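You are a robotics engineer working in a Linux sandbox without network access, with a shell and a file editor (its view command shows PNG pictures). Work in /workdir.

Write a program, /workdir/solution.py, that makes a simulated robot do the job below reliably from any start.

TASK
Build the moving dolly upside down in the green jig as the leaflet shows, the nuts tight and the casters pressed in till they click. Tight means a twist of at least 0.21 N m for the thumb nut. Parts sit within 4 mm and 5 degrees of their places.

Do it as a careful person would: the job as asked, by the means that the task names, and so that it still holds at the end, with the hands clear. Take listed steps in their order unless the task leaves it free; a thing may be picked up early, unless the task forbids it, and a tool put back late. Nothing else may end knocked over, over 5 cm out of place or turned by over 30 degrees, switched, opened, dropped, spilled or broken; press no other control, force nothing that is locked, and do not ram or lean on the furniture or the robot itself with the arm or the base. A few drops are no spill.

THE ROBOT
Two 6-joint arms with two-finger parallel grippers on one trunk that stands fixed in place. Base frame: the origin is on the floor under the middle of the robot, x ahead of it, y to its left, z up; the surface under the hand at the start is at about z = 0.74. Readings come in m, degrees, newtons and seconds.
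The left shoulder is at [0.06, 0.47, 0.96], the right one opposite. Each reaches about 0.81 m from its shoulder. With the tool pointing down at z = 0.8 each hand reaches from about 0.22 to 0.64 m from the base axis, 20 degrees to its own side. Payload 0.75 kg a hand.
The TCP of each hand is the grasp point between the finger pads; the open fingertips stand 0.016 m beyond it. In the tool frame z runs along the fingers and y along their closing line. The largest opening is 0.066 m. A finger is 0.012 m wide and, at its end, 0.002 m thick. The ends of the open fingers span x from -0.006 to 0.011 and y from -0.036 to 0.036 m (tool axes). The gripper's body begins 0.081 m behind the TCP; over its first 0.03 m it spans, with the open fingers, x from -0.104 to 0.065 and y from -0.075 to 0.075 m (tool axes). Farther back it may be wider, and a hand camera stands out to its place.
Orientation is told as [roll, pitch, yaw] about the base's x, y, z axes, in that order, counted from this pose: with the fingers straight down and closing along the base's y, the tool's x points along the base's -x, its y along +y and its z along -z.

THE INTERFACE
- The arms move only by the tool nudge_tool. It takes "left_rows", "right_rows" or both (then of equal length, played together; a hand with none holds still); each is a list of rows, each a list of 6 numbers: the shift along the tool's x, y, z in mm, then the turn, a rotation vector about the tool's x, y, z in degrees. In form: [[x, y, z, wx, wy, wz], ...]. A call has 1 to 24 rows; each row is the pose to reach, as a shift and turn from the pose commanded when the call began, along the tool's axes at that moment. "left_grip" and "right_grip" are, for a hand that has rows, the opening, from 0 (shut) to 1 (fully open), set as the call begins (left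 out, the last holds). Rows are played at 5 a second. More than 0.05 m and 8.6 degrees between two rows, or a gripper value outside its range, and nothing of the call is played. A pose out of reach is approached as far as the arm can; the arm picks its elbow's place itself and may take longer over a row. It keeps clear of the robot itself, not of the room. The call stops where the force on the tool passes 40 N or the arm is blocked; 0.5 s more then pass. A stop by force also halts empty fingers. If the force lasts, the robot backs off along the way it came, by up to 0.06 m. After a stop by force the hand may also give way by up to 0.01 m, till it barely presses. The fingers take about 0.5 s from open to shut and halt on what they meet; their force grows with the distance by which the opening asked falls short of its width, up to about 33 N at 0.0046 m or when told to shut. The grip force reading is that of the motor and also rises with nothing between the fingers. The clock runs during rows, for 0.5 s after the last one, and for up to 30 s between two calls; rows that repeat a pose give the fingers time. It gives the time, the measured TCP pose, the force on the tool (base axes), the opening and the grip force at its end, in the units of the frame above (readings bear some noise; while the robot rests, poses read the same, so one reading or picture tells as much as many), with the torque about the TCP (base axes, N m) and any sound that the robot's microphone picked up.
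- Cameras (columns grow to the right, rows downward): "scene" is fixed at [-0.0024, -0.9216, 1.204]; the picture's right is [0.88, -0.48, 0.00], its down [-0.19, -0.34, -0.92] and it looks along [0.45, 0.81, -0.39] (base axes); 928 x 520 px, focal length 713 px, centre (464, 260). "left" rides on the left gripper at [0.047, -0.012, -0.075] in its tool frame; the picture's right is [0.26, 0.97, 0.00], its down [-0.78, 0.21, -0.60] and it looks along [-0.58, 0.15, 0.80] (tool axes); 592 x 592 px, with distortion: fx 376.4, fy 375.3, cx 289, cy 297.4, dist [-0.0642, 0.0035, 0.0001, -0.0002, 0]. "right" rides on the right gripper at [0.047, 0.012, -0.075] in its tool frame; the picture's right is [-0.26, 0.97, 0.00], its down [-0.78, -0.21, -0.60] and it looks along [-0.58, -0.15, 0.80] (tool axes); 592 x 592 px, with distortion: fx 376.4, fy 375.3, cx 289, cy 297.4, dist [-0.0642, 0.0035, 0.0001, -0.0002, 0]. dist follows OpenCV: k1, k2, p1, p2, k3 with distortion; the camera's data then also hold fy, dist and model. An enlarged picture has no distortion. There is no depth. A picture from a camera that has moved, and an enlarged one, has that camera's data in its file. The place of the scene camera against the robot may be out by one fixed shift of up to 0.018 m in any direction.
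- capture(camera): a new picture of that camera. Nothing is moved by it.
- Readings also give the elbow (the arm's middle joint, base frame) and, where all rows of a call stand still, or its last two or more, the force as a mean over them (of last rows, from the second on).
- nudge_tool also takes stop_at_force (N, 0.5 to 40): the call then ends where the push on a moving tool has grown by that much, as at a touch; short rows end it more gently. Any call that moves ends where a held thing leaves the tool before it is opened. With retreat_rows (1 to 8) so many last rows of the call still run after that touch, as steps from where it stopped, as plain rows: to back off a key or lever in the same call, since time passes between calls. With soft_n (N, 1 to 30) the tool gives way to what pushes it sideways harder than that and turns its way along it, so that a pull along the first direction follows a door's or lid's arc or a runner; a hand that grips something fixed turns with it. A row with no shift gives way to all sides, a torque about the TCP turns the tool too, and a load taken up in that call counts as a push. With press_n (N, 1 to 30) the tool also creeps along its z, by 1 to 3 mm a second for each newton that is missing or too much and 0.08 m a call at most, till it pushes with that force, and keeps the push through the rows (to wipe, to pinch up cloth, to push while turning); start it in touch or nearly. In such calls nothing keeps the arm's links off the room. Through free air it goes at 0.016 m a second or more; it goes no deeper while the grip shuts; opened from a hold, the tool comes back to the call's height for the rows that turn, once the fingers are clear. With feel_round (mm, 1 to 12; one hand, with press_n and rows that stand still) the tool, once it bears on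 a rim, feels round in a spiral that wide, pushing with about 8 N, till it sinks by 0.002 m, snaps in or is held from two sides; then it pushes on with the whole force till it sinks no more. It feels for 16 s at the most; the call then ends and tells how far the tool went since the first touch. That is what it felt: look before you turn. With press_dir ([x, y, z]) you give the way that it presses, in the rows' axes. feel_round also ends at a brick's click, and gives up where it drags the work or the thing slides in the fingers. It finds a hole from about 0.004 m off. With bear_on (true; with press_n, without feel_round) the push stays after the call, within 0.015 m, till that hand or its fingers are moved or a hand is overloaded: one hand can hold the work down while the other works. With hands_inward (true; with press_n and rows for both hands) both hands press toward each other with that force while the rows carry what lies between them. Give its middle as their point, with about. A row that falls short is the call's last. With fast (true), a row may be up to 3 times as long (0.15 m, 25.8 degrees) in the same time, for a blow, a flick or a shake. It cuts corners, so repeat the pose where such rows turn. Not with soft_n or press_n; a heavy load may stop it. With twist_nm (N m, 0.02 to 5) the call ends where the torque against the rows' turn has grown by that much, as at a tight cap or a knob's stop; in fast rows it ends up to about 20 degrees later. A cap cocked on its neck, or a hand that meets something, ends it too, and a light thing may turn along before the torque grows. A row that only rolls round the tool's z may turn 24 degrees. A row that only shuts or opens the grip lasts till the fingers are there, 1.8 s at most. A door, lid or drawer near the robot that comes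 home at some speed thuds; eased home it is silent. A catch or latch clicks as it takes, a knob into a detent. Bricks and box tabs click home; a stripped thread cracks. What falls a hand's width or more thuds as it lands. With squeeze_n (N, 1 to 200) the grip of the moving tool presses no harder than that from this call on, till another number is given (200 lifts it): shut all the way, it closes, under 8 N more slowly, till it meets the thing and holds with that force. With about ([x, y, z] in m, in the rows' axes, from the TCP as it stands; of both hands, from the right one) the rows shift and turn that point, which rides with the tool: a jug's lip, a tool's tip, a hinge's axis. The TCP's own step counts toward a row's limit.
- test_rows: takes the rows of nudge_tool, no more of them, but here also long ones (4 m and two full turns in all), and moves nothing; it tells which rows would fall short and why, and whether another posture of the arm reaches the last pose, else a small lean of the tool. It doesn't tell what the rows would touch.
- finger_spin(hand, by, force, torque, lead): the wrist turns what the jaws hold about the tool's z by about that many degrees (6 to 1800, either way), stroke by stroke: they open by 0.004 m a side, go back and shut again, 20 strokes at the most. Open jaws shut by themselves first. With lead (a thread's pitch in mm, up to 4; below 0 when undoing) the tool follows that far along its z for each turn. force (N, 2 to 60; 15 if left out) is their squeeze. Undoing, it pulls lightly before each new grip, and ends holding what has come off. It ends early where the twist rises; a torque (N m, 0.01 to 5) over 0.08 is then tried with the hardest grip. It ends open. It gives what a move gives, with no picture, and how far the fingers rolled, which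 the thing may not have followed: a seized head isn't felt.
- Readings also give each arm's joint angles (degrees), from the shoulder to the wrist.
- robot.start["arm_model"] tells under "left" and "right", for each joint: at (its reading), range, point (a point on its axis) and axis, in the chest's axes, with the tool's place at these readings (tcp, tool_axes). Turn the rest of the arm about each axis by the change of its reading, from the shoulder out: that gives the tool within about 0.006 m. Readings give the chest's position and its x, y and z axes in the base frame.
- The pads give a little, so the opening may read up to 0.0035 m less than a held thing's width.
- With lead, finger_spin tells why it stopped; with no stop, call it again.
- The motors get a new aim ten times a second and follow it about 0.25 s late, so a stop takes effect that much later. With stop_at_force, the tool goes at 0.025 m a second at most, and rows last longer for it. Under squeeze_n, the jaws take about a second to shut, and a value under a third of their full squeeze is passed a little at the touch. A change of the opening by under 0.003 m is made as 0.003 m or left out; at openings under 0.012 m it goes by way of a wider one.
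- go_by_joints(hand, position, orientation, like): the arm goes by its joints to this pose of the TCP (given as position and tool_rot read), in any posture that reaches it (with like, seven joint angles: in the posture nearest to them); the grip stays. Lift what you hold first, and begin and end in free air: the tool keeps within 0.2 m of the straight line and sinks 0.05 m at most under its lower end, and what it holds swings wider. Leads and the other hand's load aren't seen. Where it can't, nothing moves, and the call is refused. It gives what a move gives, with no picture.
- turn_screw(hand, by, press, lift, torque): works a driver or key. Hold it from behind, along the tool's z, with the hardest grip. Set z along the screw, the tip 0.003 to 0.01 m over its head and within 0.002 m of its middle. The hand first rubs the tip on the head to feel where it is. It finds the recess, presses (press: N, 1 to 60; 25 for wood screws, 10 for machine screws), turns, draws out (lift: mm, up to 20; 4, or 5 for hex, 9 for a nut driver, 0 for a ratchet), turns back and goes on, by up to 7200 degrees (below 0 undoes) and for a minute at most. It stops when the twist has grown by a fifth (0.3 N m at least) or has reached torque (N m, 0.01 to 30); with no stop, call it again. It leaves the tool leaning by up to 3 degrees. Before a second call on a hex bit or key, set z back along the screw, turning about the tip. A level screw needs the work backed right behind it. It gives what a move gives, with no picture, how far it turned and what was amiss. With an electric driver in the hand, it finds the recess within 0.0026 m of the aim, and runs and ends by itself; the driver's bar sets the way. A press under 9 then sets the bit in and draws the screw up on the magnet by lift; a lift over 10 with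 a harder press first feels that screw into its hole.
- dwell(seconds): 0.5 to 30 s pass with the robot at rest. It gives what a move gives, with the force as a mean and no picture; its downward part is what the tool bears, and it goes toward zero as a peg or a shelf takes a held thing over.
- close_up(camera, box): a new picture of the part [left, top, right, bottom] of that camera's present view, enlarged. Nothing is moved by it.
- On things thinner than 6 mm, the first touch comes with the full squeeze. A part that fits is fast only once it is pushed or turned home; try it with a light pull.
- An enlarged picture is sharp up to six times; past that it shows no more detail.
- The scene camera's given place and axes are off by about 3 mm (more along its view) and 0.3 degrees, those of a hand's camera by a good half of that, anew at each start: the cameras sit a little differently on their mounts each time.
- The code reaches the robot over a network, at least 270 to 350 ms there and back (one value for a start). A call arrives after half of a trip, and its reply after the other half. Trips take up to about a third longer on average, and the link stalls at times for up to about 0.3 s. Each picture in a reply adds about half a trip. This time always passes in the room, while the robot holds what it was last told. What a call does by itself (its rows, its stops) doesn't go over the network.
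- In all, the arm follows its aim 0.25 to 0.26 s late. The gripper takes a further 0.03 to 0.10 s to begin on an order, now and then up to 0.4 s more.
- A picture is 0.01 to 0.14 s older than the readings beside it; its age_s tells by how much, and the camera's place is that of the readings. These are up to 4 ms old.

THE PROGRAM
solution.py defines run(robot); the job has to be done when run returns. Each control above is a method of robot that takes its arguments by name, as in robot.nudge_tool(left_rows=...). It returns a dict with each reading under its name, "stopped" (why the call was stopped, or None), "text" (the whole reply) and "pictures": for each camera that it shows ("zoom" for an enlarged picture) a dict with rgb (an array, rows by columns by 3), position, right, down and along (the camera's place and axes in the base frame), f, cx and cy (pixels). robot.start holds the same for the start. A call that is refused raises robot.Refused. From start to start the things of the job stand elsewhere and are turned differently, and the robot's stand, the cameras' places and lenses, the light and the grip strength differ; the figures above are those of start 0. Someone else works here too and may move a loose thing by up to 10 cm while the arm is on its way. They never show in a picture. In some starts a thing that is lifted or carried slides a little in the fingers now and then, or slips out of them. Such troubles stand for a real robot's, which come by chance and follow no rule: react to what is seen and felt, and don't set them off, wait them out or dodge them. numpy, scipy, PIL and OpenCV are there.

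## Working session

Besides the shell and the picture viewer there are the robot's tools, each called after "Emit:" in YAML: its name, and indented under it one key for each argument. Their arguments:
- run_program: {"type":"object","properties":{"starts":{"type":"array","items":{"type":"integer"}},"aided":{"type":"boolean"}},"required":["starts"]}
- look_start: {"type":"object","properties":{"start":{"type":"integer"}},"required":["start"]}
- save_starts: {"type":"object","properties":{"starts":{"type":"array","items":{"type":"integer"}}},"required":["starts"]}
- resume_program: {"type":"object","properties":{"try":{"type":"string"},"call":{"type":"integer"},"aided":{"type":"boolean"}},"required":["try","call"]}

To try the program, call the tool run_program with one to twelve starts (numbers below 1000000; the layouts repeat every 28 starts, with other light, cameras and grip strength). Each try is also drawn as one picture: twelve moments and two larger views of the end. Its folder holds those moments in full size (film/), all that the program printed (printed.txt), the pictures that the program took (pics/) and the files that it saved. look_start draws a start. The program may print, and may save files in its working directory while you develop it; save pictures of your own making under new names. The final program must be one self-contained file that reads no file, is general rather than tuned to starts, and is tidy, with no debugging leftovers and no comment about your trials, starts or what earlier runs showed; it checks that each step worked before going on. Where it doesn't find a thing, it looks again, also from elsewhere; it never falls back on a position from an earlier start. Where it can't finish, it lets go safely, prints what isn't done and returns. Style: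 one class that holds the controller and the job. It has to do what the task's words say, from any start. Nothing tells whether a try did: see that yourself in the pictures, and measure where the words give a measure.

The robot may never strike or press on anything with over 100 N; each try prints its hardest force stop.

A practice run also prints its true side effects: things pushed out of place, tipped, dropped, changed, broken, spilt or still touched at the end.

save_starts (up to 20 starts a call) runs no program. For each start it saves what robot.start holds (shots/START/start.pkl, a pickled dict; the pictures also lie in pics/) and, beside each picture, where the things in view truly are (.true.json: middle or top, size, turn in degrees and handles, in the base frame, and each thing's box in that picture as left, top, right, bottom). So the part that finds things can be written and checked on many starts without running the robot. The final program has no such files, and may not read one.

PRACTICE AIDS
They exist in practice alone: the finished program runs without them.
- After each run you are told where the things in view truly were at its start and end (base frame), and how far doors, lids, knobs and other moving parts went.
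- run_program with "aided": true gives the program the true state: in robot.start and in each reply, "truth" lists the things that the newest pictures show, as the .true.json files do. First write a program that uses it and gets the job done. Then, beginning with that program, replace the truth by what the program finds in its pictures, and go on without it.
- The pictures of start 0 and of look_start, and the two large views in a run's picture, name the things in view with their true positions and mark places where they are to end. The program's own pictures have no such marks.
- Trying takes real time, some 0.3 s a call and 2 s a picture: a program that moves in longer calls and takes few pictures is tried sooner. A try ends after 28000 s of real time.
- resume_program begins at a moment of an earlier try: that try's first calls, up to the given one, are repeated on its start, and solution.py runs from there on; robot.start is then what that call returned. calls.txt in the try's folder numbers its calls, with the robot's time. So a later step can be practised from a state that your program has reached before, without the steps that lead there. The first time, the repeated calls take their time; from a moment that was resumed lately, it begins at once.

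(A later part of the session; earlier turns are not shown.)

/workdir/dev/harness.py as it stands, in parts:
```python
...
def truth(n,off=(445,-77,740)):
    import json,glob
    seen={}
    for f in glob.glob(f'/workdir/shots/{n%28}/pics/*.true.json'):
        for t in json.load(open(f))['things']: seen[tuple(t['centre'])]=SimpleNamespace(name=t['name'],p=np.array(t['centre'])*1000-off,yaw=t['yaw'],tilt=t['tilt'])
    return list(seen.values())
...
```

```bash
cd /workdir; sed -n 995,1008p dev/src/e_class.py; cat dev/sm dev/lg dev/ctx.sh dev/ck.py; dev/sm 034 | cut -c1-700
```

```text
                self.note("measured", thing.kind, found.quality, step_to(found.frame, thing.home))
                if found.quality > SURE and thing.form.size > 100:
                    thing.frame = found.frame
                if found.quality > SURE and norm(step_to(found.frame, thing.home)[:3]) > 4.5:
                    print(f"A {thing.kind} seems to be out of its place.")

    def studs(self, height):
        """Seats on the studs, the one hardest to reach first."""
        places = [spot(board.frame, [x, 0, 0]) for board in self.all("board") for x in (-RAIL_Y, RAIL_Y)]
        studs = np.array([spot(rail.frame, [x, 0, 0]) for rail in self.all("rail") for x in (-PITCH_X, PITCH_X)])
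        places = [(place + studs[norm(studs - place, axis=1).argmin()]) / 2 for place in places]
        return [pose([x, y, height]) for x, y, _ in sorted(places, key=lambda place: -place[0] - 2 * place[1])]

    def lay_bars(self):
#!/bin/bash
# sm RUNNO : one-line-per-event summary
for d in /workdir/runs/$1_start*; do echo "== $(basename $d)"; grep -E 'TROUBLE|DONE|MARK|Error|clear|heard' $d/log.txt | sed -E 's/^ *([0-9]+) +([0-9]+)\.[0-9] c[0-9]+ +/\1|\2 /; s/>> [a-z_]+ heard: /~/; s/TROUBLE /!/; s/ call [0-9]+//; s/DONE /+/; s/(was stopped: ).*hand\): /\1/; s/the //g' | cut -c1-70 | awk -v ORS='; ' '{ if ($2 ~ /^\+/ || $2 ~ /^~/) print $2; else print }'; echo; done
#!/bin/bash
# lg RUN [pattern]
grep -E "${2:-.}" /workdir/runs/$1/log.txt | sed -E 's/^ *([0-9]+) +([0-9]+)\.[0-9] c[0-9]+/\1 \2s/' | cut -c1-${W:-150}
ctx () 
{ 
    W=${W:-160} dev/lg $1 | grep -v -E 'follow|jig|adjust' | grep -E -B$3 -A$4 "$2" | head -${5:-40}
}
import sys,glob; sys.path.insert(0,'/workdir/dev')
from harness import *
def look(run,ck,p,size,count=3,px=420,span=(0,9999),kinds=None):
    b=Dry.at(ck); p=np.array(p,float)
    V=[load_view(f) for f in sorted(glob.glob(f'/workdir/runs/{run}/v*.pkl')) if span[0]<=int(f[-8:-4])<=span[1]]
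    V=sorted(near_views(V,p,450),key=lambda v:norm(v.frame[:3,3]-p))[:count]
    items=[(t.form,t.frame) for t in b.visible() if touching(t,p,size/2)]
    sheet([crop(v,p,size,items,px) for v in V],3); return b
== 034_start14
64|134 MARK survey; +rail; +slat; 138|296 !rail does not lie in its place; +rail; 186|392 MARK lay_bars; +board; 235|500 !board is not where it was; +board; 304|630 MARK lay_boards; 304|630 clear caster <-68.1 -363.0 14.3 | -81.1 -9.1 -143.4>; +washer; +washer; +washer; 
== 034_start15

== 034_start16
104|253 MARK survey; +rail; +slat; +rail; 190|431 MARK lay_bars; +board; +board; 263|587 MARK lay_boards; +washer; +washer; +washer; +washer; 350|751 MARK lay_washers; 372|799 !nut is not on its stud; +nut; +nut; +nut; +nut; 620|1512 MARK screw_nuts; ~snap; +caster; ~snap; +caster; ~snap; +caster; ~snap; +caster; 786|1848 MARK press_casters; 
== 034_start17
64|131 MARK survey; 64|131 clear caster <60.6 -249.7 17.4 | -86.6 -21.0 12.7>; 64|131 clear rail <-62.7 -221.2 -0.2 | -0.1 -0.1 -0.2>; 64|131 !rail cannot be cleared away; 64|131 clear caster <93.6 -224.1 16.1 | 88.8 7.1 49.0>; 64|131 clear nut <171.9 -216.0 7.3 | 0.3 -0.4 15.2>; 80|195 !caster was hemmed in; 144|352 !caster was hemmed in; 180|441 !caster does not go in; +rail; +slat; +rail; 314|739 MARK lay_bars; 344|822 !right arm was stopped: held thing left tool; commanded pose i; 362|869 !right arm was stopped: held thing left tool; commanded pose i; +board; +board; 423|1009 MARK lay_boards; +washer; +washer; 501|1167 !washer does not lie in its place; +washer; +washer; 547|1253 MARK la
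== 034_start18
65|137 MARK survey; +rail; +slat; +rail; 170|395 MARK lay_bars; +board; 214|507 !board is not where it was; +board; 258|605 MARK lay_boards; +washer; +washer; +washer; +washer; 342|795 MARK lay_washers; +nut; +nut; +nut; +nut; 594|1587 MARK screw_nuts; ~snap; +caster; ~snap; +caster; ~snap; +caster; ~snap; +caster; 826|2138 MARK press_casters; 
== 034_start19
64|137 MARK survey; 64|137 clear caster <-6.6 -147.8 24.6 | 4.8 53.2 77.6>; +rail; +slat; +rail; 160|347 MARK lay_bars; +board; +board; 236|505 MARK lay_boards; 265|563 !washer does not lie in its place; 296|628 !washer is not seen in fingers; 301|638 !left arm was stopped: held thing left tool; commanded pose is; 331|698 !washer does not lie in its place; 351|755 !fingers missed washer; 383|827 !washer does not lie in its place; 403|883 !fingers missed washer; 439|957 !washer does not lie in its place; 459|1013 !fingers missed washer; 
== 034_start20
116|284 MARK survey; +rail; +slat; +rail; 232|564 MARK lay_bars; +board; +board; 305|737 MARK lay_boards; 316|772 !right arm was stopped: held thing left tool; commanded pose i; 383|930 !a washer is not to be found; +washer; +washer; +washer; 469|1129 clear caster <31.4 -360.5 14.6 | 85.4 8.2 36.3>; +washer; 508|1225 MARK lay_washers; +nut; +nut; +nut; +nut; 753|1971 MARK screw_nuts; ~snap; +caster; ~snap; +caster; ~snap; +caster; ~snap; +caster; 980|2508 MARK press_casters; 
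== 034_start21
64|136 MARK survey; +rail; +slat; +rail; 137|299 MARK lay_bars; +board; +board; 208|453 MARK lay_boards; +washer; +washer; +washer; +washer; 290|609 MARK lay_washers; +nut; +nut; +nut; +nut; 553|1306 MARK screw_nuts; ~snap; +caster; ~snap; +caster; 675|1567 !caster is not where it was; ~snap; +caster; ~snap; +caster; 798|1822 MARK press_casters; 
== 034_start22
64|138 MARK survey; +rail; +slat; +rail; 171|370 MARK lay_bars; +board; +board; 246|535 MARK lay_boards; 262|571 !washer does not go in; +washer; +washer; +washer; +washer; 370|790 MARK lay_washers; +nut; +nut; +nut; +nut; 622|1508 MARK screw_nuts; ~snap; +caster; 693|1665 !right arm was stopped: held thing left tool; commanded pose ; ~snap; +caster; 778|1844 !right arm was stopped: held thing left tool; commanded pose ; ~snap; +caster; ~snap; +caster; 916|2140 MARK press_casters; 
== 034_start23
64|138 MARK survey; +rail; +slat; +rail; 152|344 MARK lay_bars; +board; +board; 223|501 MARK lay_boards; 243|544 !washer does not go in; 381|839 !a washer is not to be found; +washer; +washer; +washer; 488|1049 !washer is not where it was; 553|1178 !a washer is not to be found; 582|1239 !washer is not where it was; 647|1364 !a washer is not to be found; 676|1424 !washer is not where it was; 741|1554 !a washer is not to be found; 770|1617 !washer is not where it was; 835|1747 !a washer is not to be found; 
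== 034_start24
116|259 MARK survey; +rail; 136|301 clear caster <-111.4 -361.8 15.5 | 93.1 -0.3 -112.8>; 225|463 !caster does not go in; 315|634 !caster does not go in; 355|729 clear caster <130.9 -361.2 16.3 | 93.8 -2.7 -96.0>; 387|805 !caster does not go in; 477|972 !caster does not go in; 573|1155 !caster does not go in; 581|1174 !right arm was stopped: force on tool passed its limit at 45 ; 597|1211 !fingers missed caster; 597|1211 !fingers missed caster; 613|1248 !fingers missed slat; 621|1265 clear board <1.2 213.7 -0.5 | -0.4 -0.1 -0.5>; 637|1295 clear caster <164.2 -132.1 14.5 | 47.8 19.5 -177.3>; 637|1295 clear nut <140.8 -151.5 8.1 | 3.9 -2.3 -20.6>; 675|1379 !caster was hemmed in; 774|1560 !cast
== 034_start25
71|178 MARK survey; +rail; +slat; +rail; 164|348 MARK lay_bars; +board; +board; 274|558 MARK lay_boards; 294|599 !washer does not go in; +washer; +washer; 368|737 !washer does not lie in its place; 397|793 !washer does not lie in its place; +washer; +washer; 443|875 MARK lay_washers; +nut; +nut; +nut; +nut; 707|1615 MARK screw_nuts; ~snap; +caster; ~snap; +caster; ~snap; +caster; 875|1967 !right arm was stopped: held thing left tool; commanded pose ; ~snap; +caster; 939|2104 MARK press_casters; 
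```

```bash
cd /workdir; ls runs/034_start15 | head -20; tail -20 runs/034_start15/log.txt | cut -c1-200; tail -5 runs/034_start15/calls.txt | cut -c1-200
```

```text
calls.txt
film
film.png
log.txt
pics
printed.txt
solution.py
v0005.pkl
v0007.pkl
v0009.pkl
v0011.pkl
v0014.pkl
v0016.pkl
v0018.pkl
v0021.pkl
v0023.pkl
v0025.pkl
v0027.pkl
v0029.pkl
v0031.pkl
  65  134.9 c15 slat <166.4 -68.2 -0.9 | -0.2 -0.1 91.0> 0.68
  65  134.9 c16 holder <4.3 -415.3 0.2 | -0.1 0.1 -0.1> 0.45
  65  134.9 c23 caster <37.4 -357.7 16.6 | 92.8 -0.5 48.5> 0.69
  65  134.9 c23 caster <278.3 -228.5 16.0 | 93.0 -0.4 -43.4> 0.67
  65  134.9 c23 caster <-138.6 -76.7 15.4 | 92.2 -0.1 -46.9> 0.66
  65  134.9 c23 caster <409.8 -173.1 55.5 | -122.6 31.3 -55.2> 0.29
  65  134.9 c24 nut <265.0 -413.0 7.2 | 0.1 0.1 -1.1> 0.74
  65  134.9 c24 nut <267.5 -355.5 7.4 | 0.4 0.6 -0.4> 0.72
  65  134.9 c24 nut <-143.8 -406.9 7.3 | 0.3 -0.4 0.7> 0.70
  65  134.9 c24 nut <169.4 -225.8 7.3 | 0.9 0.2 -16.0> 0.60
  65  134.9 c25 washer <95.1 -415.2 18.0 | 1.7 2.6 0.4> 0.75
  65  134.9 c25 washer <-24.8 -415.2 17.2 | 0.4 -0.7 -0.1> 0.74
  65  134.9 c25 washer <-84.6 -415.0 17.1 | 0.4 0.8 -0.1> 0.72
  65  134.9 c25 washer <52.9 -417.0 14.1 | 6.7 17.6 -0.7> 0.70
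  73  171.8 c26 refit caster 0.18 490 <409.9 -173.0 54.1 | -118.2 29.4 -56.3> [0.2 0.1 -1.4 | 0.55 -4.25 -3.42]
  73  171.8 c26 near caster 0.18 <409.9 -173.0 54.1 | -118.2 29.4 -56.3>
  73  171.8 c27 locate caster 0.18 <409.9 -173.0 54.1 | -118.2 29.4 -56.3>
  73  171.8 c30 locate caster 0.20 <450.4 -166.0 28.2 | -124.8 -41.6 40.1>
  81  198.2 c31 refit caster 0.18 490 <409.9 -173.0 54.1 | -118.2 29.4 -56.3> [0.2 0.1 -1.4 | 0.55 -4.25 -3.42]
  81  198.2 c31 near caster 0.18 <409.9 -173.0 54.1 | -118.2 29.4 -56.3>
77 192.6 s nudge_tool
78 194.6 s nudge_tool
79 194.9 s capture
80 198.2 s nudge_tool
81 198.5 s capture
```

```bash
cd /workdir; python3 - <<'E'
import sys; sys.path.insert(0,'dev')
from harness import *
import glob,json
for t in truth(15): print(t.name,t.p.round(0),t.yaw,t.tilt)
E
grep -v -E 'follow|jig|adjust' runs/034_start15/log.txt | head -30 | cut -c1-160; ls shots
```

```text
  21   48.2 c4 fingers 0.71 <-0.7 1.3 2.7 | -0.1 0.1 0.0>
  55  119.8 c8 fingers 0.72 <1.4 0.2 -3.3 | -0.0 0.0 0.0>
  65  134.9 c10 leaflet <223.4 58.0 0.1 | -0.1 1.2 -1.0> 0.76
  65  134.9 c12 board <-8.7 253.9 -0.1 | 0.3 -0.0 2.2> 0.76
  65  134.9 c12 board <28.7 328.9 -0.4 | 0.2 0.2 -0.2> 0.74
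  65  134.9 c13 rack <5.0 -320.5 -0.2 | -0.6 -0.0 -0.1> 0.74
  65  134.9 c14 rail <-34.2 -234.1 -0.7 | -0.2 0.1 -0.1> 0.70
  65  134.9 c14 rail <-60.6 442.5 0.1 | 0.1 -0.1 160.3> 0.67
  65  134.9 c15 slat <166.4 -68.2 -0.9 | -0.2 -0.1 91.0> 0.68
  65  134.9 c16 holder <4.3 -415.3 0.2 | -0.1 0.1 -0.1> 0.45
  65  134.9 c23 caster <37.4 -357.7 16.6 | 92.8 -0.5 48.5> 0.69
  65  134.9 c23 caster <278.3 -228.5 16.0 | 93.0 -0.4 -43.4> 0.67
  65  134.9 c23 caster <-138.6 -76.7 15.4 | 92.2 -0.1 -46.9> 0.66
  65  134.9 c23 caster <409.8 -173.1 55.5 | -122.6 31.3 -55.2> 0.29
  65  134.9 c24 nut <265.0 -413.0 7.2 | 0.1 0.1 -1.1> 0.74
  65  134.9 c24 nut <267.5 -355.5 7.4 | 0.4 0.6 -0.4> 0.72
  65  134.9 c24 nut <-143.8 -406.9 7.3 | 0.3 -0.4 0.7> 0.70
  65  134.9 c24 nut <169.4 -225.8 7.3 | 0.9 0.2 -16.0> 0.60
  65  134.9 c25 washer <95.1 -415.2 18.0 | 1.7 2.6 0.4> 0.75
  65  134.9 c25 washer <-24.8 -415.2 17.2 | 0.4 -0.7 -0.1> 0.74
  65  134.9 c25 washer <-84.6 -415.0 17.1 | 0.4 0.8 -0.1> 0.72
  65  134.9 c25 washer <52.9 -417.0 14.1 | 6.7 17.6 -0.7> 0.70
  73  171.8 c26 refit caster 0.18 490 <409.9 -173.0 54.1 | -118.2 29.4 -56.3> [0.2 0.1 -1.4 | 0.55 -4.25 -3.42]
  73  171.8 c26 near caster 0.18 <409.9 -173.0 54.1 | -118.2 29.4 -56.3>
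  73  171.8 c27 locate caster 0.18 <409.9 -173.0 54.1 | -118.2 29.4 -56.3>
  73  171.8 c30 locate caster 0.20 <450.4 -166.0 28.2 | -124.8 -41.6 40.1>
  81  198.2 c31 refit caster 0.18 490 <409.9 -173.0 54.1 | -118.2 29.4 -56.3> [0.2 0.1 -1.4 | 0.55 -4.25 -3.42]
  81  198.2 c31 near caster 0.18 <409.9 -173.0 54.1 | -118.2 29.4 -56.3>
0
1
10
11
12
13
2
3
4
5
6
7
8
9
```

View /workdir/runs/034_start15/film.png

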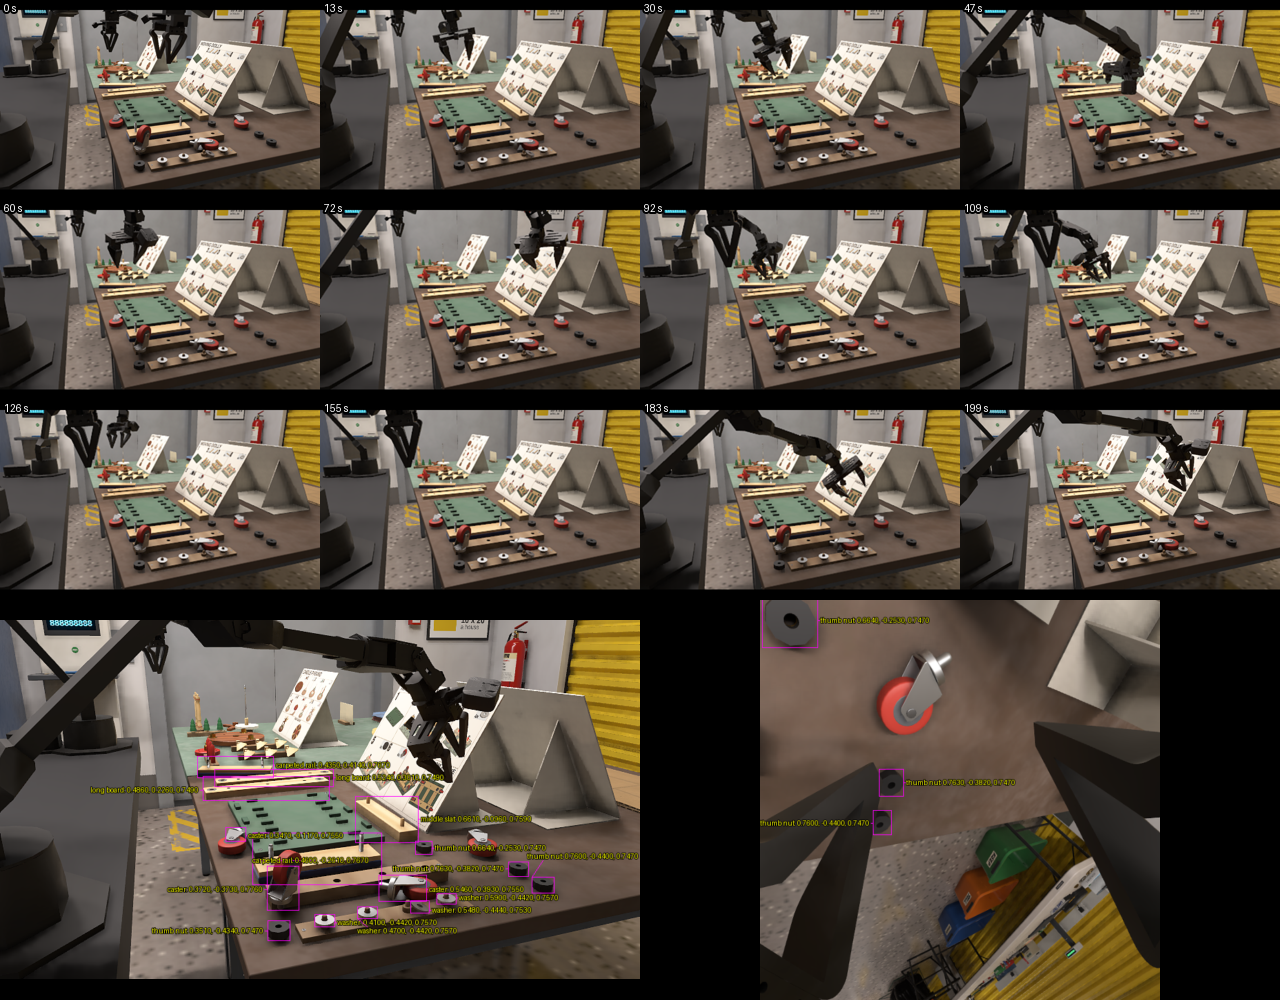

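```bash
cd /workdir; . dev/ctx.sh; W=170 dev/lg 034_start19 | grep -v -E 'follow|jig|adjust' | awk '$1>=236 && $1<=335' | head -120
```

```text
236 505s offset 0.53 226 [0.2 -0.3 -0.0 | 0.01 -0.01 0.14]
236 505s refit board 0.72 579 <78.1 -0.0 33.1 | 0.0 -0.0 -90.0> [0.1 -0.1 0.1 | -0.04 -0.02 0.01]
236 505s measured board 0.72 [-1.0 0.2 0.1 | -0.04 -0.02 -0.01]
236 505s refit board 0.71 675 <-76.4 0.6 33.1 | 0.0 0.0 90.0> [0.4 0.0 0.1 | -0.02 0.00 -0.04]
236 505s measured board 0.71 [0.4 0.6 0.1 | -0.02 0.00 -0.03]
236 505s refit rail 0.52 434 <1.1 100.2 12.1 | -0.0 0.0 -0.3> [0.0 1.1 -0.0 | -0.02 0.01 -0.30]
236 505s measured rail 0.52 [1.1 0.2 0.1 | -0.01 0.03 -0.27]
236 505s refit rail 0.63 572 <1.7 -99.7 12.0 | 0.0 -0.0 -0.4> [0.4 -0.4 0.0 | 0.01 0.02 -0.18]
236 505s measured rail 0.63 [1.7 0.3 0.0 | 0.02 -0.02 -0.41]
236 505s refit slat 0.61 242 <0.9 0.5 12.0 | -0.0 -0.0 0.2> [0.1 0.0 -0.0 | -0.01 -0.01 0.07]
236 505s measured slat 0.61 [0.9 0.5 -0.0 | -0.03 -0.04 0.19]
236 505s MARK lay_boards call 236
236 505s plans 11.17 11.17 False 0
236 505s fetch washer right <2.8 -4.9 12.8 | 180.0 30.0 -60.0> 26.00 <78.6 99.9 58.0 | 0.0 0.0 0.0>
239 520s refit washer 0.68 198 <94.4 -416.1 18.0 | -0.0 -0.6 0.1> [-0.6 0.2 1.4 | 1.88 0.91 0.06]
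243 527s closed 24.00 24.00 [-1.0 -0.7 1.6 | -0.20 -0.08 -0.39]
245 530s held washer 24.00 0.78 172 <92.0 -416.0 45.6 | 2.1 -1.7 -0.5> [1.0 0.4 0.3 | 2.01 -1.69 0.05]
245 530s bring 12.59 <78.6 99.9 58.0 | 0.0 0.0 -75.0>
248 537s held washer 23.10 0.75 167 <76.2 101.1 94.4 | 0.4 0.1 -74.9> [0.2 0.1 -0.3 | 0.40 -0.51 -0.34]
248 537s offset 0.57 308 [0.7 0.8 1.3 | -0.01 -0.22 0.12]
252 544s held washer 23.10 0.71 167 <79.8 100.9 68.5 | 0.4 0.1 -75.0> [0.1 0.1 -0.1 | 0.03 -0.17 -0.19]
252 544s over [0.5 0.2 9.2 | 0.20 -0.18 -0.15]
252 544s tap [0. 0. 0.] [-0.07  0.55] 0.29 0.00
256 550s held washer 23.10 0.74 167 <79.3 102.4 69.1 | 0.8 0.2 -75.3> [0.0 0.0 -0.0 | -0.04 0.01 -0.36]
256 550s over [0.0 1.8 9.9 | 0.40 -0.50 -0.37]
256 550s tap [ 0.19 -0.65 -0.  ] [-1.68  0.53] -0.36 0.00
260 557s held washer 23.10 0.73 167 <77.5 98.6 63.8 | -0.2 -0.3 -75.2> [-0.3 -0.3 0.3 | -0.13 0.02 -0.45]
260 557s over [-1.8 -2.1 4.5 | -0.33 0.31 -0.30]
260 557s tap [ 0.51 -0.53  0.  ] [ 1.54 -2.25] 4.96 0.00
262 559s held washer 23.10 0.73 168 <78.6 99.5 61.7 | 0.1 -0.0 -75.2> [-0.1 -0.1 0.1 | -0.08 0.10 -0.50]
262 559s over [1.1 0.9 2.4 | 0.03 0.08 -0.30]
265 563s refit washer 0.70 182 <77.7 98.9 55.4 | 0.2 0.2 -75.2> [-0.9 -0.6 -0.3 | 0.27 0.00 0.02]
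265 563s offset 0.63 309 [1.4 -0.1 0.7 | 0.09 -0.18 -0.12]
265 563s laid washer [-2.3 -1.0 2.7 | 0.21 0.05 -0.04]
265 563s TROUBLE the washer does not lie in its place
274 585s near washer 0.70 <78.0 99.4 55.2 | 0.5 1.6 -78.2>
274 585s plans 21.61 21.61 False 0
274 585s fetch washer left <-3.7 -1.0 15.7 | 180.0 -20.0 15.0> 26.00 <78.6 99.9 58.0 | 0.0 0.0 0.0>
277 600s refit washer 0.71 178 <78.7 99.4 54.6 | 0.6 1.5 -78.4> [0.7 0.0 -0.6 | -0.07 -0.07 -0.27]
282 609s closed 23.10 23.90 [0.5 1.0 2.0 | -0.35 -0.36 -0.18]
284 611s held washer 23.10 0.75 183 <76.2 100.2 77.5 | 0.5 1.8 -78.0> [-0.8 -0.7 -1.5 | 0.03 -0.29 0.36]
284 611s bring 0.97 <78.6 99.9 58.0 | 0.0 0.0 -75.0>
286 613s held washer 23.10 0.75 178 <77.6 98.9 85.7 | -0.6 0.3 -75.2> [0.0 0.0 -0.1 | -0.10 0.43 -0.04]
286 613s offset 0.61 436 [0.0 0.0 0.7 | -0.09 0.03 0.10]
290 620s held washer 23.10 0.70 183 <79.2 100.0 67.7 | -0.4 -0.6 -74.7> [0.0 0.0 0.1 | -0.51 0.45 0.29]
290 620s over [0.6 0.0 9.1 | -0.63 0.21 0.18]
290 620s tap [0. 0. 0.] [0.13 0.54] 0.44 0.00
292 622s held washer 23.10 0.72 179 <80.8 98.1 68.0 | -0.2 -0.2 -74.5> [0.0 -0.0 0.5 | 0.91 0.27 0.13]
292 622s over [2.2 -1.8 9.4 | -0.13 0.17 0.42]
292 622s tap [0. 0. 0.] [2.37 1.63] 0.15 0.00
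296 628s held washer 6.60 0.60 58 <77.8 100.9 59.2 | -0.0 0.3 -74.4> [0.5 0.4 -6.0 | 0.30 0.23 0.39]
296 628s over [-0.8 1.0 0.5 | 0.34 0.08 0.54]
296 628s TROUBLE the washer is not seen in the fingers
299 634s held washer 6.80 0.64 65 <71.7 99.2 79.0 | -1.0 2.2 -74.6> [0.8 -0.7 -5.5 | 0.33 0.27 -0.03]
299 634s bring 0.01 <89.3 143.4 52.3 | 0.0 0.0 -75.0>
300 637s   >> nudge_tool stopped in row 4 (left hand): the held thing left the tool; the commanded pose is now the measured one
301 638s TROUBLE the left arm was stopped: stopped in row 4 (left hand): the held thing left the tool; the commanded pose is now the measured one
310 657s near washer 0.04 <69.6 145.1 75.1 | -9.2 -2.5 -82.1>
310 657s plans 22.13 22.13 False 0
310 657s fetch washer left <-1.9 3.3 15.7 | 180.0 -20.0 -60.0> 26.00 <78.6 99.9 58.0 | 0.0 0.0 0.0>
313 672s refit washer 0.74 180 <78.4 99.5 54.7 | 0.9 1.8 3.2> [0.7 -1.3 -0.4 | -0.00 -0.10 0.41]
318 681s closed 23.10 24.60 [-0.6 -0.1 1.9 | -0.21 0.07 -0.17]
320 684s held washer 23.10 0.74 181 <76.7 100.5 79.5 | 1.4 2.0 2.5> [-0.3 1.5 -1.5 | 0.44 0.03 -0.67]
320 684s bring 0.80 <78.6 99.9 58.0 | 0.0 0.0 0.0>
322 686s held washer 23.10 0.74 179 <76.7 99.6 83.6 | 0.4 0.3 -0.9> [-0.0 -0.0 -0.4 | -0.11 -0.14 -0.88]
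322 686s offset 0.54 436 [-0.7 0.0 0.9 | -0.00 -0.33 0.03]
326 692s held washer 23.10 0.65 173 <77.5 101.2 61.3 | 0.8 0.2 -0.9> [-0.1 -0.0 -0.2 | 0.69 0.24 -0.94]
326 692s over [-0.4 1.2 2.4 | 0.76 0.49 -0.91]
326 692s tap [0. 0. 0.] [-0.35  1.22] 7.12 0.00
328 695s held washer 23.10 0.64 180 <76.8 100.5 53.3 | 0.6 -0.1 -1.1> [-0.0 0.0 0.1 | 0.37 -0.06 -1.28]
328 695s over [-0.7 -0.7 -5.6 | 0.56 0.23 -1.15]
331 698s refit washer 0.00 0 <76.8 100.5 47.3 | 0.6 -0.1 -1.1> [0.0 0.0 0.0 | 0.00 0.00 0.00]
331 698s offset 0.53 518 [-0.5 0.1 0.9 | -0.02 -0.37 0.06]
331 698s laid washer [-1.4 0.6 -5.6 | 0.57 0.27 -1.19]
331 698s TROUBLE the washer does not lie in its place
```

```bash
cd /workdir; . dev/ctx.sh; for r in 22 23 25; do echo == $r; W=150 ctx 034_start$r 'TROUBLE the washer does not go in' 17 4 22; done; echo; grep -h 'laid washer' runs/034_*/log.txt | awk '{print $6,$7,$8,$10,$11}' | tr '\n' ';'
```

```text
== 22
246 535s refit slat 0.59 244 <0.4 0.7 11.9 | -0.0 0.0 -180.0> [-0.7 0.3 -0.0 | 0.01 -0.02 0.05]
246 535s measured slat 0.59 [0.4 0.7 -0.1 | 0.01 -0.02 0.01]
246 535s MARK lay_boards call 246
246 535s plans 10.49 10.49 False 0
246 535s fetch washer right <-4.0 -4.0 12.8 | -180.0 30.0 -135.0> 26.00 <78.4 100.4 58.0 | 0.0 0.0 0.0>
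248 546s refit washer 0.76 195 <95.1 -415.0 16.7 | -0.3 -1.2 -0.1> [0.7 0.3 -0.1 | 0.12 0.88 -0.14]
252 554s closed 24.80 33.20 [0.3 -0.2 0.1 | -0.53 -0.01 -0.09]
254 556s held washer 24.80 0.80 184 <92.2 -416.4 45.2 | 1.4 1.9 -0.4> [-0.6 0.0 0.7 | 2.11 2.68 -0.13]
254 556s bring 8.73 <78.4 100.4 58.0 | 0.0 0.0 15.0>
256 562s held washer 24.80 0.77 183 <76.6 101.8 92.0 | -0.1 0.2 15.3> [-0.1 -0.2 0.0 | -0.12 0.12 0.08]
256 562s offset 0.66 299 [0.6 0.4 0.9 | -0.02 -0.15 0.05]
260 569s held washer 24.80 0.75 167 <80.5 103.3 67.6 | -13.3 12.9 12.6> [0.1 0.1 0.1 | -16.62 9.87 -0.98]
260 569s over [1.5 2.5 8.7 | -15.90 9.43 -0.98]
260 569s tap [0. 0. 0.] [1.9  1.81] 0.71 0.00
262 571s held washer 24.80 0.74 164 <80.8 103.2 67.5 | -15.9 15.1 11.9> [-0.0 -0.1 0.1 | -2.96 1.87 -0.07]
262 571s over [1.8 2.4 8.6 | -18.86 11.10 -1.07]
262 571s tap [0. 0. 0.] [2.09 1.57] 0.82 0.00
262 571s TROUBLE the washer does not go in
264 575s held washer 24.80 0.75 163 <80.1 102.3 105.5 | -16.2 15.6 11.9> [-0.2 -0.2 0.2 | -0.05 0.09 -0.04]
264 575s bring 3.80 <-90.1 -121.5 57.1 | -6.1 21.5 -137.0>
267 584s held washer 23.00 0.76 155 <-89.7 -125.7 87.1 | -9.7 23.2 -137.2> [-0.2 -3.7 -2.5 | 3.55 1.20 1.20]
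272 593s near washer 0.41 <-88.6 -117.1 53.3 | 1.1 5.4 -135.7>
== 23
223 501s plans 10.98 10.98 False 0
223 501s fetch washer right <-4.0 -4.0 12.8 | -180.0 30.0 -135.0> 26.00 <78.0 100.6 58.0 | 0.0 0.0 0.0>
225 512s refit washer 0.77 197 <95.5 -415.6 17.5 | 0.6 -0.1 0.0> [0.0 -0.7 -0.1 | -0.20 -0.14 0.05]
229 520s closed 24.80 31.80 [-0.5 -0.2 0.4 | -0.21 -0.11 -0.04]
231 523s held washer 24.80 0.80 180 <94.2 -414.7 46.2 | -0.4 -0.3 -0.0> [0.3 0.3 0.4 | -1.08 -0.57 -0.02]
231 523s bring 7.32 <78.0 100.6 58.0 | 0.0 0.0 0.0>
233 529s held washer 24.80 0.79 180 <77.1 101.2 92.4 | -0.4 0.2 0.3> [-0.2 -0.2 0.0 | -0.19 0.05 0.01]
233 529s offset 0.59 298 [0.2 -0.0 0.8 | 0.05 -0.11 0.03]
237 535s held washer 24.80 0.77 173 <79.8 101.8 68.4 | -3.3 3.2 0.0> [0.5 0.4 -0.4 | -3.79 3.64 0.07]
237 535s over [1.6 1.3 9.5 | -3.40 3.29 0.08]
237 535s tap [0. 0. 0.] [1.53 1.26] -0.02 0.00
241 542s held washer 24.80 0.75 157 <78.2 99.2 64.6 | -20.5 19.4 -2.6> [-0.0 -0.0 -0.0 | -19.83 19.85 0.71]
241 542s over [-0.0 -1.3 5.8 | -19.88 19.78 0.85]
241 542s tap [-0.18 -0.13  0.  ] [-0.35 -1.62] 3.61 0.00
243 544s held washer 24.80 0.79 157 <78.1 98.7 64.3 | -20.6 19.4 -2.8> [-0.2 -0.3 0.2 | -0.01 0.03 -0.00]
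243 544s over [-0.1 -1.8 5.4 | -19.94 19.79 0.67]
243 544s tap [-0.18 -0.13  0.  ] [-0.45 -2.17] 3.94 0.00
243 544s TROUBLE the washer does not go in
245 548s held washer 24.80 0.75 157 <77.7 98.7 102.9 | -20.0 18.5 -2.5> [-0.1 -0.1 0.4 | 0.81 -1.24 0.18]
245 548s bring 8.39 <-65.5 143.0 58.0 | -7.8 26.0 44.0>
247 552s held washer 24.80 0.76 83 <-65.1 141.7 85.2 | -8.1 27.0 43.8> [0.0 -0.2 -0.2 | -0.46 0.15 0.05]
252 560s near washer 0.00 None
== 25
274 558s plans 10.47 10.47 False 0
274 558s fetch washer right <-4.0 -4.0 12.8 | -180.0 30.0 -135.0> 26.00 <77.4 101.4 58.0 | 0.0 0.0 0.0>
276 569s refit washer 0.76 197 <95.2 -413.9 17.1 | 0.4 -0.9 0.0> [-0.1 0.1 -0.7 | -0.42 1.12 0.21]
280 576s closed 24.80 32.80 [-0.7 0.6 -0.1 | 0.27 0.13 -0.02]
282 578s held washer 24.80 0.81 179 <95.0 -414.1 45.5 | 0.7 0.4 -0.4> [0.8 -0.5 0.1 | -0.20 0.71 -0.15]
282 578s bring 4.46 <77.4 101.4 58.0 | 0.0 0.0 0.0>
284 584s held washer 24.80 0.79 179 <74.6 102.6 90.6 | -0.1 0.1 0.2> [0.1 0.1 -0.2 | 0.05 -0.02 -0.14]
284 584s offset 0.62 299 [0.4 0.5 0.6 | 0.02 -0.15 0.01]
288 590s held washer 24.80 0.73 176 <78.3 102.4 68.9 | -0.3 0.1 -0.2> [0.1 0.1 -0.1 | -0.37 0.34 0.05]
288 590s over [0.6 0.5 10.3 | -0.32 0.21 -0.16]
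288 590s tap [0. 0. 0.] [0.6  0.48] -0.75 0.00
292 597s held washer 24.80 0.69 165 <78.1 100.8 62.5 | -10.7 9.7 -1.0> [0.5 0.4 -0.4 | -10.33 10.04 -0.18]
292 597s over [0.4 -1.1 3.8 | -10.57 9.95 -0.07]
292 597s tap [-0.42 -0.29  0.  ] [ 0.19 -1.32] 5.65 0.00
294 599s held washer 24.80 0.66 166 <77.5 100.8 59.6 | -10.8 10.2 -1.3> [-0.4 -0.3 0.3 | -0.19 0.29 -0.09]
294 599s over [-0.2 -1.2 0.9 | -10.66 10.45 -0.31]
294 599s tap [-0.42 -0.29  0.  ] [-0.43 -1.38] 8.54 0.00
294 599s TROUBLE the washer does not go in
296 603s held washer 24.80 0.79 166 <77.6 98.5 96.7 | -11.4 10.6 -1.6> [-0.2 -0.1 0.1 | -0.04 0.04 0.02]
296 603s bring 10.99 <85.3 61.3 55.7 | -11.4 10.6 13.4>
298 606s held washer 24.80 0.76 167 <85.8 61.2 80.1 | -11.7 10.9 13.3> [-0.1 -0.1 0.0 | -0.01 0.09 0.05]
303 615s near washer 0.73 <85.9 61.7 54.7 | -0.8 -0.1 16.1>

[-0.7 -0.9 1.1 -0.09 -0.35;[-0.8 -0.3 0.1 0.18 -0.66;[0.6 0.4 0.2 0.97 -0.43;[-0.0 -0.5 1.1 0.08 -0.01;[0.6 0.5 0.2 0.35 0.67;[-1.1 -0.2 0.8 -0.44 -0.43;[-0.4 -0.0 0.2 0.61 0.87;[-0.7 -2.2 1.7 0.14 -0.09;[-0.6 -0.5 0.8 0.70 -0.89;[-0.8 0.1 -3.1 0.32 0.42;[-1.2 -0.6 1.2 -0.48 0.55;[-0.0 -0.4 1.1 0.40 0.23;[0.6 0.4 1.3 0.28 -0.31;[-0.6 -0.1 0.2 0.21 0.73;[-0.3 0.6 1.3 -0.49 0.94;[-0.7 -0.5 1.0 -0.01 0.14;[-2.3 -1.0 2.7 0.21 0.05;[-1.4 0.6 -5.6 0.57 0.27;[-2.0 -1.1 -4.6 0.99 -1.20;[-2.1 0.4 -4.7 1.67 -0.03;[-0.6 -0.8 1.4 -0.14 -0.05;[-1.4 -0.8 -0.2 -0.41 1.59;[-0.2 1.0 0.2 0.13 0.05;[-0.2 0.2 0.4 0.23 -0.38;[1.3 -1.0 2.8 0.34 -0.30;[-0.6 -0.7 -0.1 0.73 1.35;[-0.6 0.5 0.7 -0.61 -0.08;[-0.2 0.2 -0.3 -0.05 -0.48;[-0.7 -0.1 0.8 0.48 -0.25;[-0.2 -0.4 -1.0 -0.03 1.84;[-0.7 -0.6 0.4 -0.03 -0.73;[-0.6 0.3 0.3 0.22 -1.37;[-0.0 0.1 1.6 0.10 0.06;[-0.0 -0.3 0.2 0.17 0.62;[-0.1 -0.3 0.2 0.70 -0.16;[0.4 -0.4 1.0 0.71 0.90;[-0.8 -0.2 -0.1 -0.64 1.04;[0.1 -0.0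 -3.7 -0.13 -0.69;[-1.0 0.6 -4.5 -1.02 -1.03;[-0.5 0.2 0.6 -0.42 -0.69;[0.1 -0.6 0.2 -0.34 -0.36;
```

```bash
cd /workdir; W=130 dev/lg 034_start23 'locate|near|TROUBLE|fetch|refit washer' | awk '$1>=245 && $1<=590' | head -60; echo; W=130 dev/lg 034_start14 'locate|near|TROUBLE|fetch|washer <|clear' | awk '$1>=400 || ($1>=300 && $1<=345) || $1<70' | head -50
```

```text
252 560s near washer 0.00 None
259 579s near washer 0.00 None
259 579s locate washer 0.09 <-77.5 100.8 51.9 | 1.1 -3.1 2.4>
259 579s locate washer 0.18 <-163.9 87.4 76.9 | -42.1 33.5 -13.4>
265 596s near washer 0.00 None
265 596s locate washer 0.24 <-201.2 -26.8 11.3 | -29.2 11.1 -0.4>
265 596s locate washer 0.24 <-201.2 -26.8 11.3 | -29.2 11.1 -0.4>
291 650s locate washer 0.24 <-201.2 -26.8 11.3 | -29.2 11.1 -0.4>
291 650s locate washer 0.33 <231.6 -379.0 37.2 | -2.4 25.2 2.8>
317 702s locate washer 0.33 <231.6 -379.0 37.2 | -2.4 25.2 2.8>
317 702s locate washer 0.45 <-156.5 -389.7 26.9 | -4.1 2.6 -0.1>
324 723s near washer 0.00 None
324 723s near nut 0.74 <-158.8 -392.9 7.1 | 0.1 -0.5 -10.4>
324 723s locate washer 0.15 <-198.3 -421.0 23.4 | -40.4 9.6 4.1>
324 723s locate washer 0.15 <-198.3 -421.0 23.4 | -40.4 9.6 4.1>
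330 740s near washer 0.00 None
330 740s locate washer 0.15 <-198.3 -421.0 23.4 | -40.4 9.6 4.1>
330 740s locate washer 0.30 <-133.2 -217.3 33.1 | 35.5 21.6 10.8>
355 788s locate washer 0.33 <-52.4 153.4 15.7 | -24.9 0.1 -0.0>
355 788s locate washer 0.33 <-52.4 153.4 15.7 | -24.9 0.1 -0.0>
381 839s locate washer 0.33 <-52.4 153.4 15.7 | -24.9 0.1 -0.0>
381 839s locate washer 0.33 <-52.4 153.4 15.7 | -24.9 0.1 -0.0>
381 839s TROUBLE a washer is not to be found
381 839s fetch washer right <-2.8 -4.9 12.8 | -180.0 30.0 -120.0> 26.00 <78.0 100.6 58.0 | 0.0 0.0 0.0>
384 858s refit washer 0.78 194 <35.6 -415.6 17.2 | -0.2 -0.5 0.1> [0.3 -0.4 0.2 | 0.43 -0.08 0.05]
419 915s refit washer 0.74 178 <78.6 99.5 54.2 | 0.2 -0.1 -15.0> [0.1 0.3 0.3 | 0.28 -0.08 0.03]
419 915s fetch washer right <2.1 0.0 12.7 | 180.0 -5.0 180.0> 26.00 <-77.4 99.7 58.0 | 0.0 0.0 0.0>
421 921s refit washer 0.73 192 <-82.1 -415.4 16.5 | -0.6 -0.7 0.0> [2.6 0.1 0.4 | -0.08 -0.27 0.01]
439 954s refit washer 0.76 195 <-76.8 99.0 53.0 | -0.4 -0.5 -165.6> [-0.2 0.2 1.3 | 0.13 0.43 -0.02]
439 954s fetch washer right <1.0 0.0 13.0 | 180.0 0.0 180.0> 26.00 <79.5 -99.8 58.0 | 0.0 0.0 0.0>
442 964s refit washer 0.71 187 <-23.7 -415.5 16.9 | -0.0 -1.2 0.1> [1.0 -0.4 -0.1 | -0.03 0.06 0.12]
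459 992s refit washer 0.72 193 <79.1 -100.2 52.6 | -0.1 -0.9 89.8> [-0.2 0.3 0.9 | 0.40 -0.17 -0.01]
485 1041s locate washer 0.16 <-199.4 427.1 13.7 | 21.9 -17.1 -3.9>
485 1041s locate washer 0.43 <-156.4 -390.6 28.9 | -11.3 -2.4 1.5>
485 1041s fetch washer right <3.1 0.8 12.3 | -180.0 -10.0 -165.0> 26.00 <-76.7 -100.3 58.0 | 0.0 0.0 0.0>
488 1049s refit washer 0.08 205 <-158.2 -389.9 28.8 | -11.3 -2.4 1.6> [-1.9 0.7 -0.0 | -0.00 -0.00 0.12]
488 1049s TROUBLE the washer is not where it was
496 1063s near washer 0.00 None
496 1063s near nut 0.69 <-159.1 -393.1 7.0 | 0.1 -0.4 -12.7>
496 1063s locate washer 0.14 <-203.0 -342.5 25.1 | 27.9 7.7 4.8>
496 1063s locate washer 0.14 <-203.0 -342.5 25.1 | 27.9 7.7 4.8>
502 1079s near washer 0.00 None
502 1079s locate washer 0.16 <-200.5 -178.0 19.4 | 24.2 17.2 4.6>
502 1079s locate washer 0.32 <-117.3 -259.3 54.5 | 20.8 16.5 3.5>
527 1126s locate washer 0.32 <-117.3 -259.3 54.5 | 20.8 16.5 3.5>
527 1126s locate washer 0.32 <-117.3 -259.3 54.5 | 20.8 16.5 3.5>
553 1178s locate washer 0.32 <-117.3 -259.3 54.5 | 20.8 16.5 3.5>
553 1178s locate washer 0.32 <-117.3 -259.3 54.5 | 20.8 16.5 3.5>
553 1178s TROUBLE a washer is not to be found
579 1228s locate washer 0.15 <-202.4 52.6 15.4 | -4.0 22.2 -1.6>
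579 1228s locate washer 0.44 <-156.4 -389.5 29.3 | -4.5 -3.4 1.0>
579 1228s fetch washer right <3.2 0.0 12.3 | 180.0 -10.0 180.0> 26.00 <-76.7 -100.3 58.0 | 0.0 0.0 0.0>
582 1239s refit washer 0.06 198 <-157.0 -390.5 29.3 | -4.5 -3.4 1.0> [-0.6 -1.0 -0.0 | 0.00 0.01 -0.01]
582 1239s TROUBLE the washer is not where it was
590 1254s near washer 0.00 None
590 1254s near nut 0.64 <-159.1 -392.9 6.9 | 1.0 0.1 -15.0>
590 1254s locate washer 0.11 <-202.2 -379.8 36.5 | 5.3 27.6 2.4>
590 1254s locate washer 0.11 <-202.2 -379.8 36.5 | 5.3 27.6 2.4>

64 134s washer <95.4 -414.7 18.4 | -1.2 -1.5 -0.0> 0.79
64 134s washer <19.1 -417.1 15.1 | 7.7 -20.6 -3.0> 0.76
64 134s washer <-203.7 -266.1 4.9 | -17.4 16.7 1.1> 0.28
64 134s fetch rail right <3.0 0.0 23.0 | 180.0 0.0 180.0> 56.00 <0.0 -100.0 12.0 | 0.0 0.0 0.0>
304 630s clear caster <-68.1 -363.0 14.3 | -81.1 -9.1 -143.4>
304 630s fetch caster right <2.6 -15.4 13.1 | 173.4 37.8 -94.1> 35.00 <42.9 -319.8 27.1 | 0.0 0.0 0.0>
323 667s near caster 0.63 <117.8 -320.6 20.6 | -0.3 -0.1 -54.3>
323 667s fetch washer right <-2.8 -4.9 12.8 | -180.0 30.0 -120.0> 26.00 <78.0 100.1 58.0 | 0.0 0.0 0.0>
428 867s locate washer 0.21 <-129.9 -479.1 18.7 | -18.4 18.0 -2.9>
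428 867s locate washer 0.41 <279.9 -385.8 37.9 | 0.8 4.0 -0.0>
454 916s locate washer 0.41 <279.9 -385.8 37.9 | 0.8 4.0 -0.0>
454 916s locate washer 0.41 <279.9 -385.8 37.9 | 0.8 4.0 -0.0>
```

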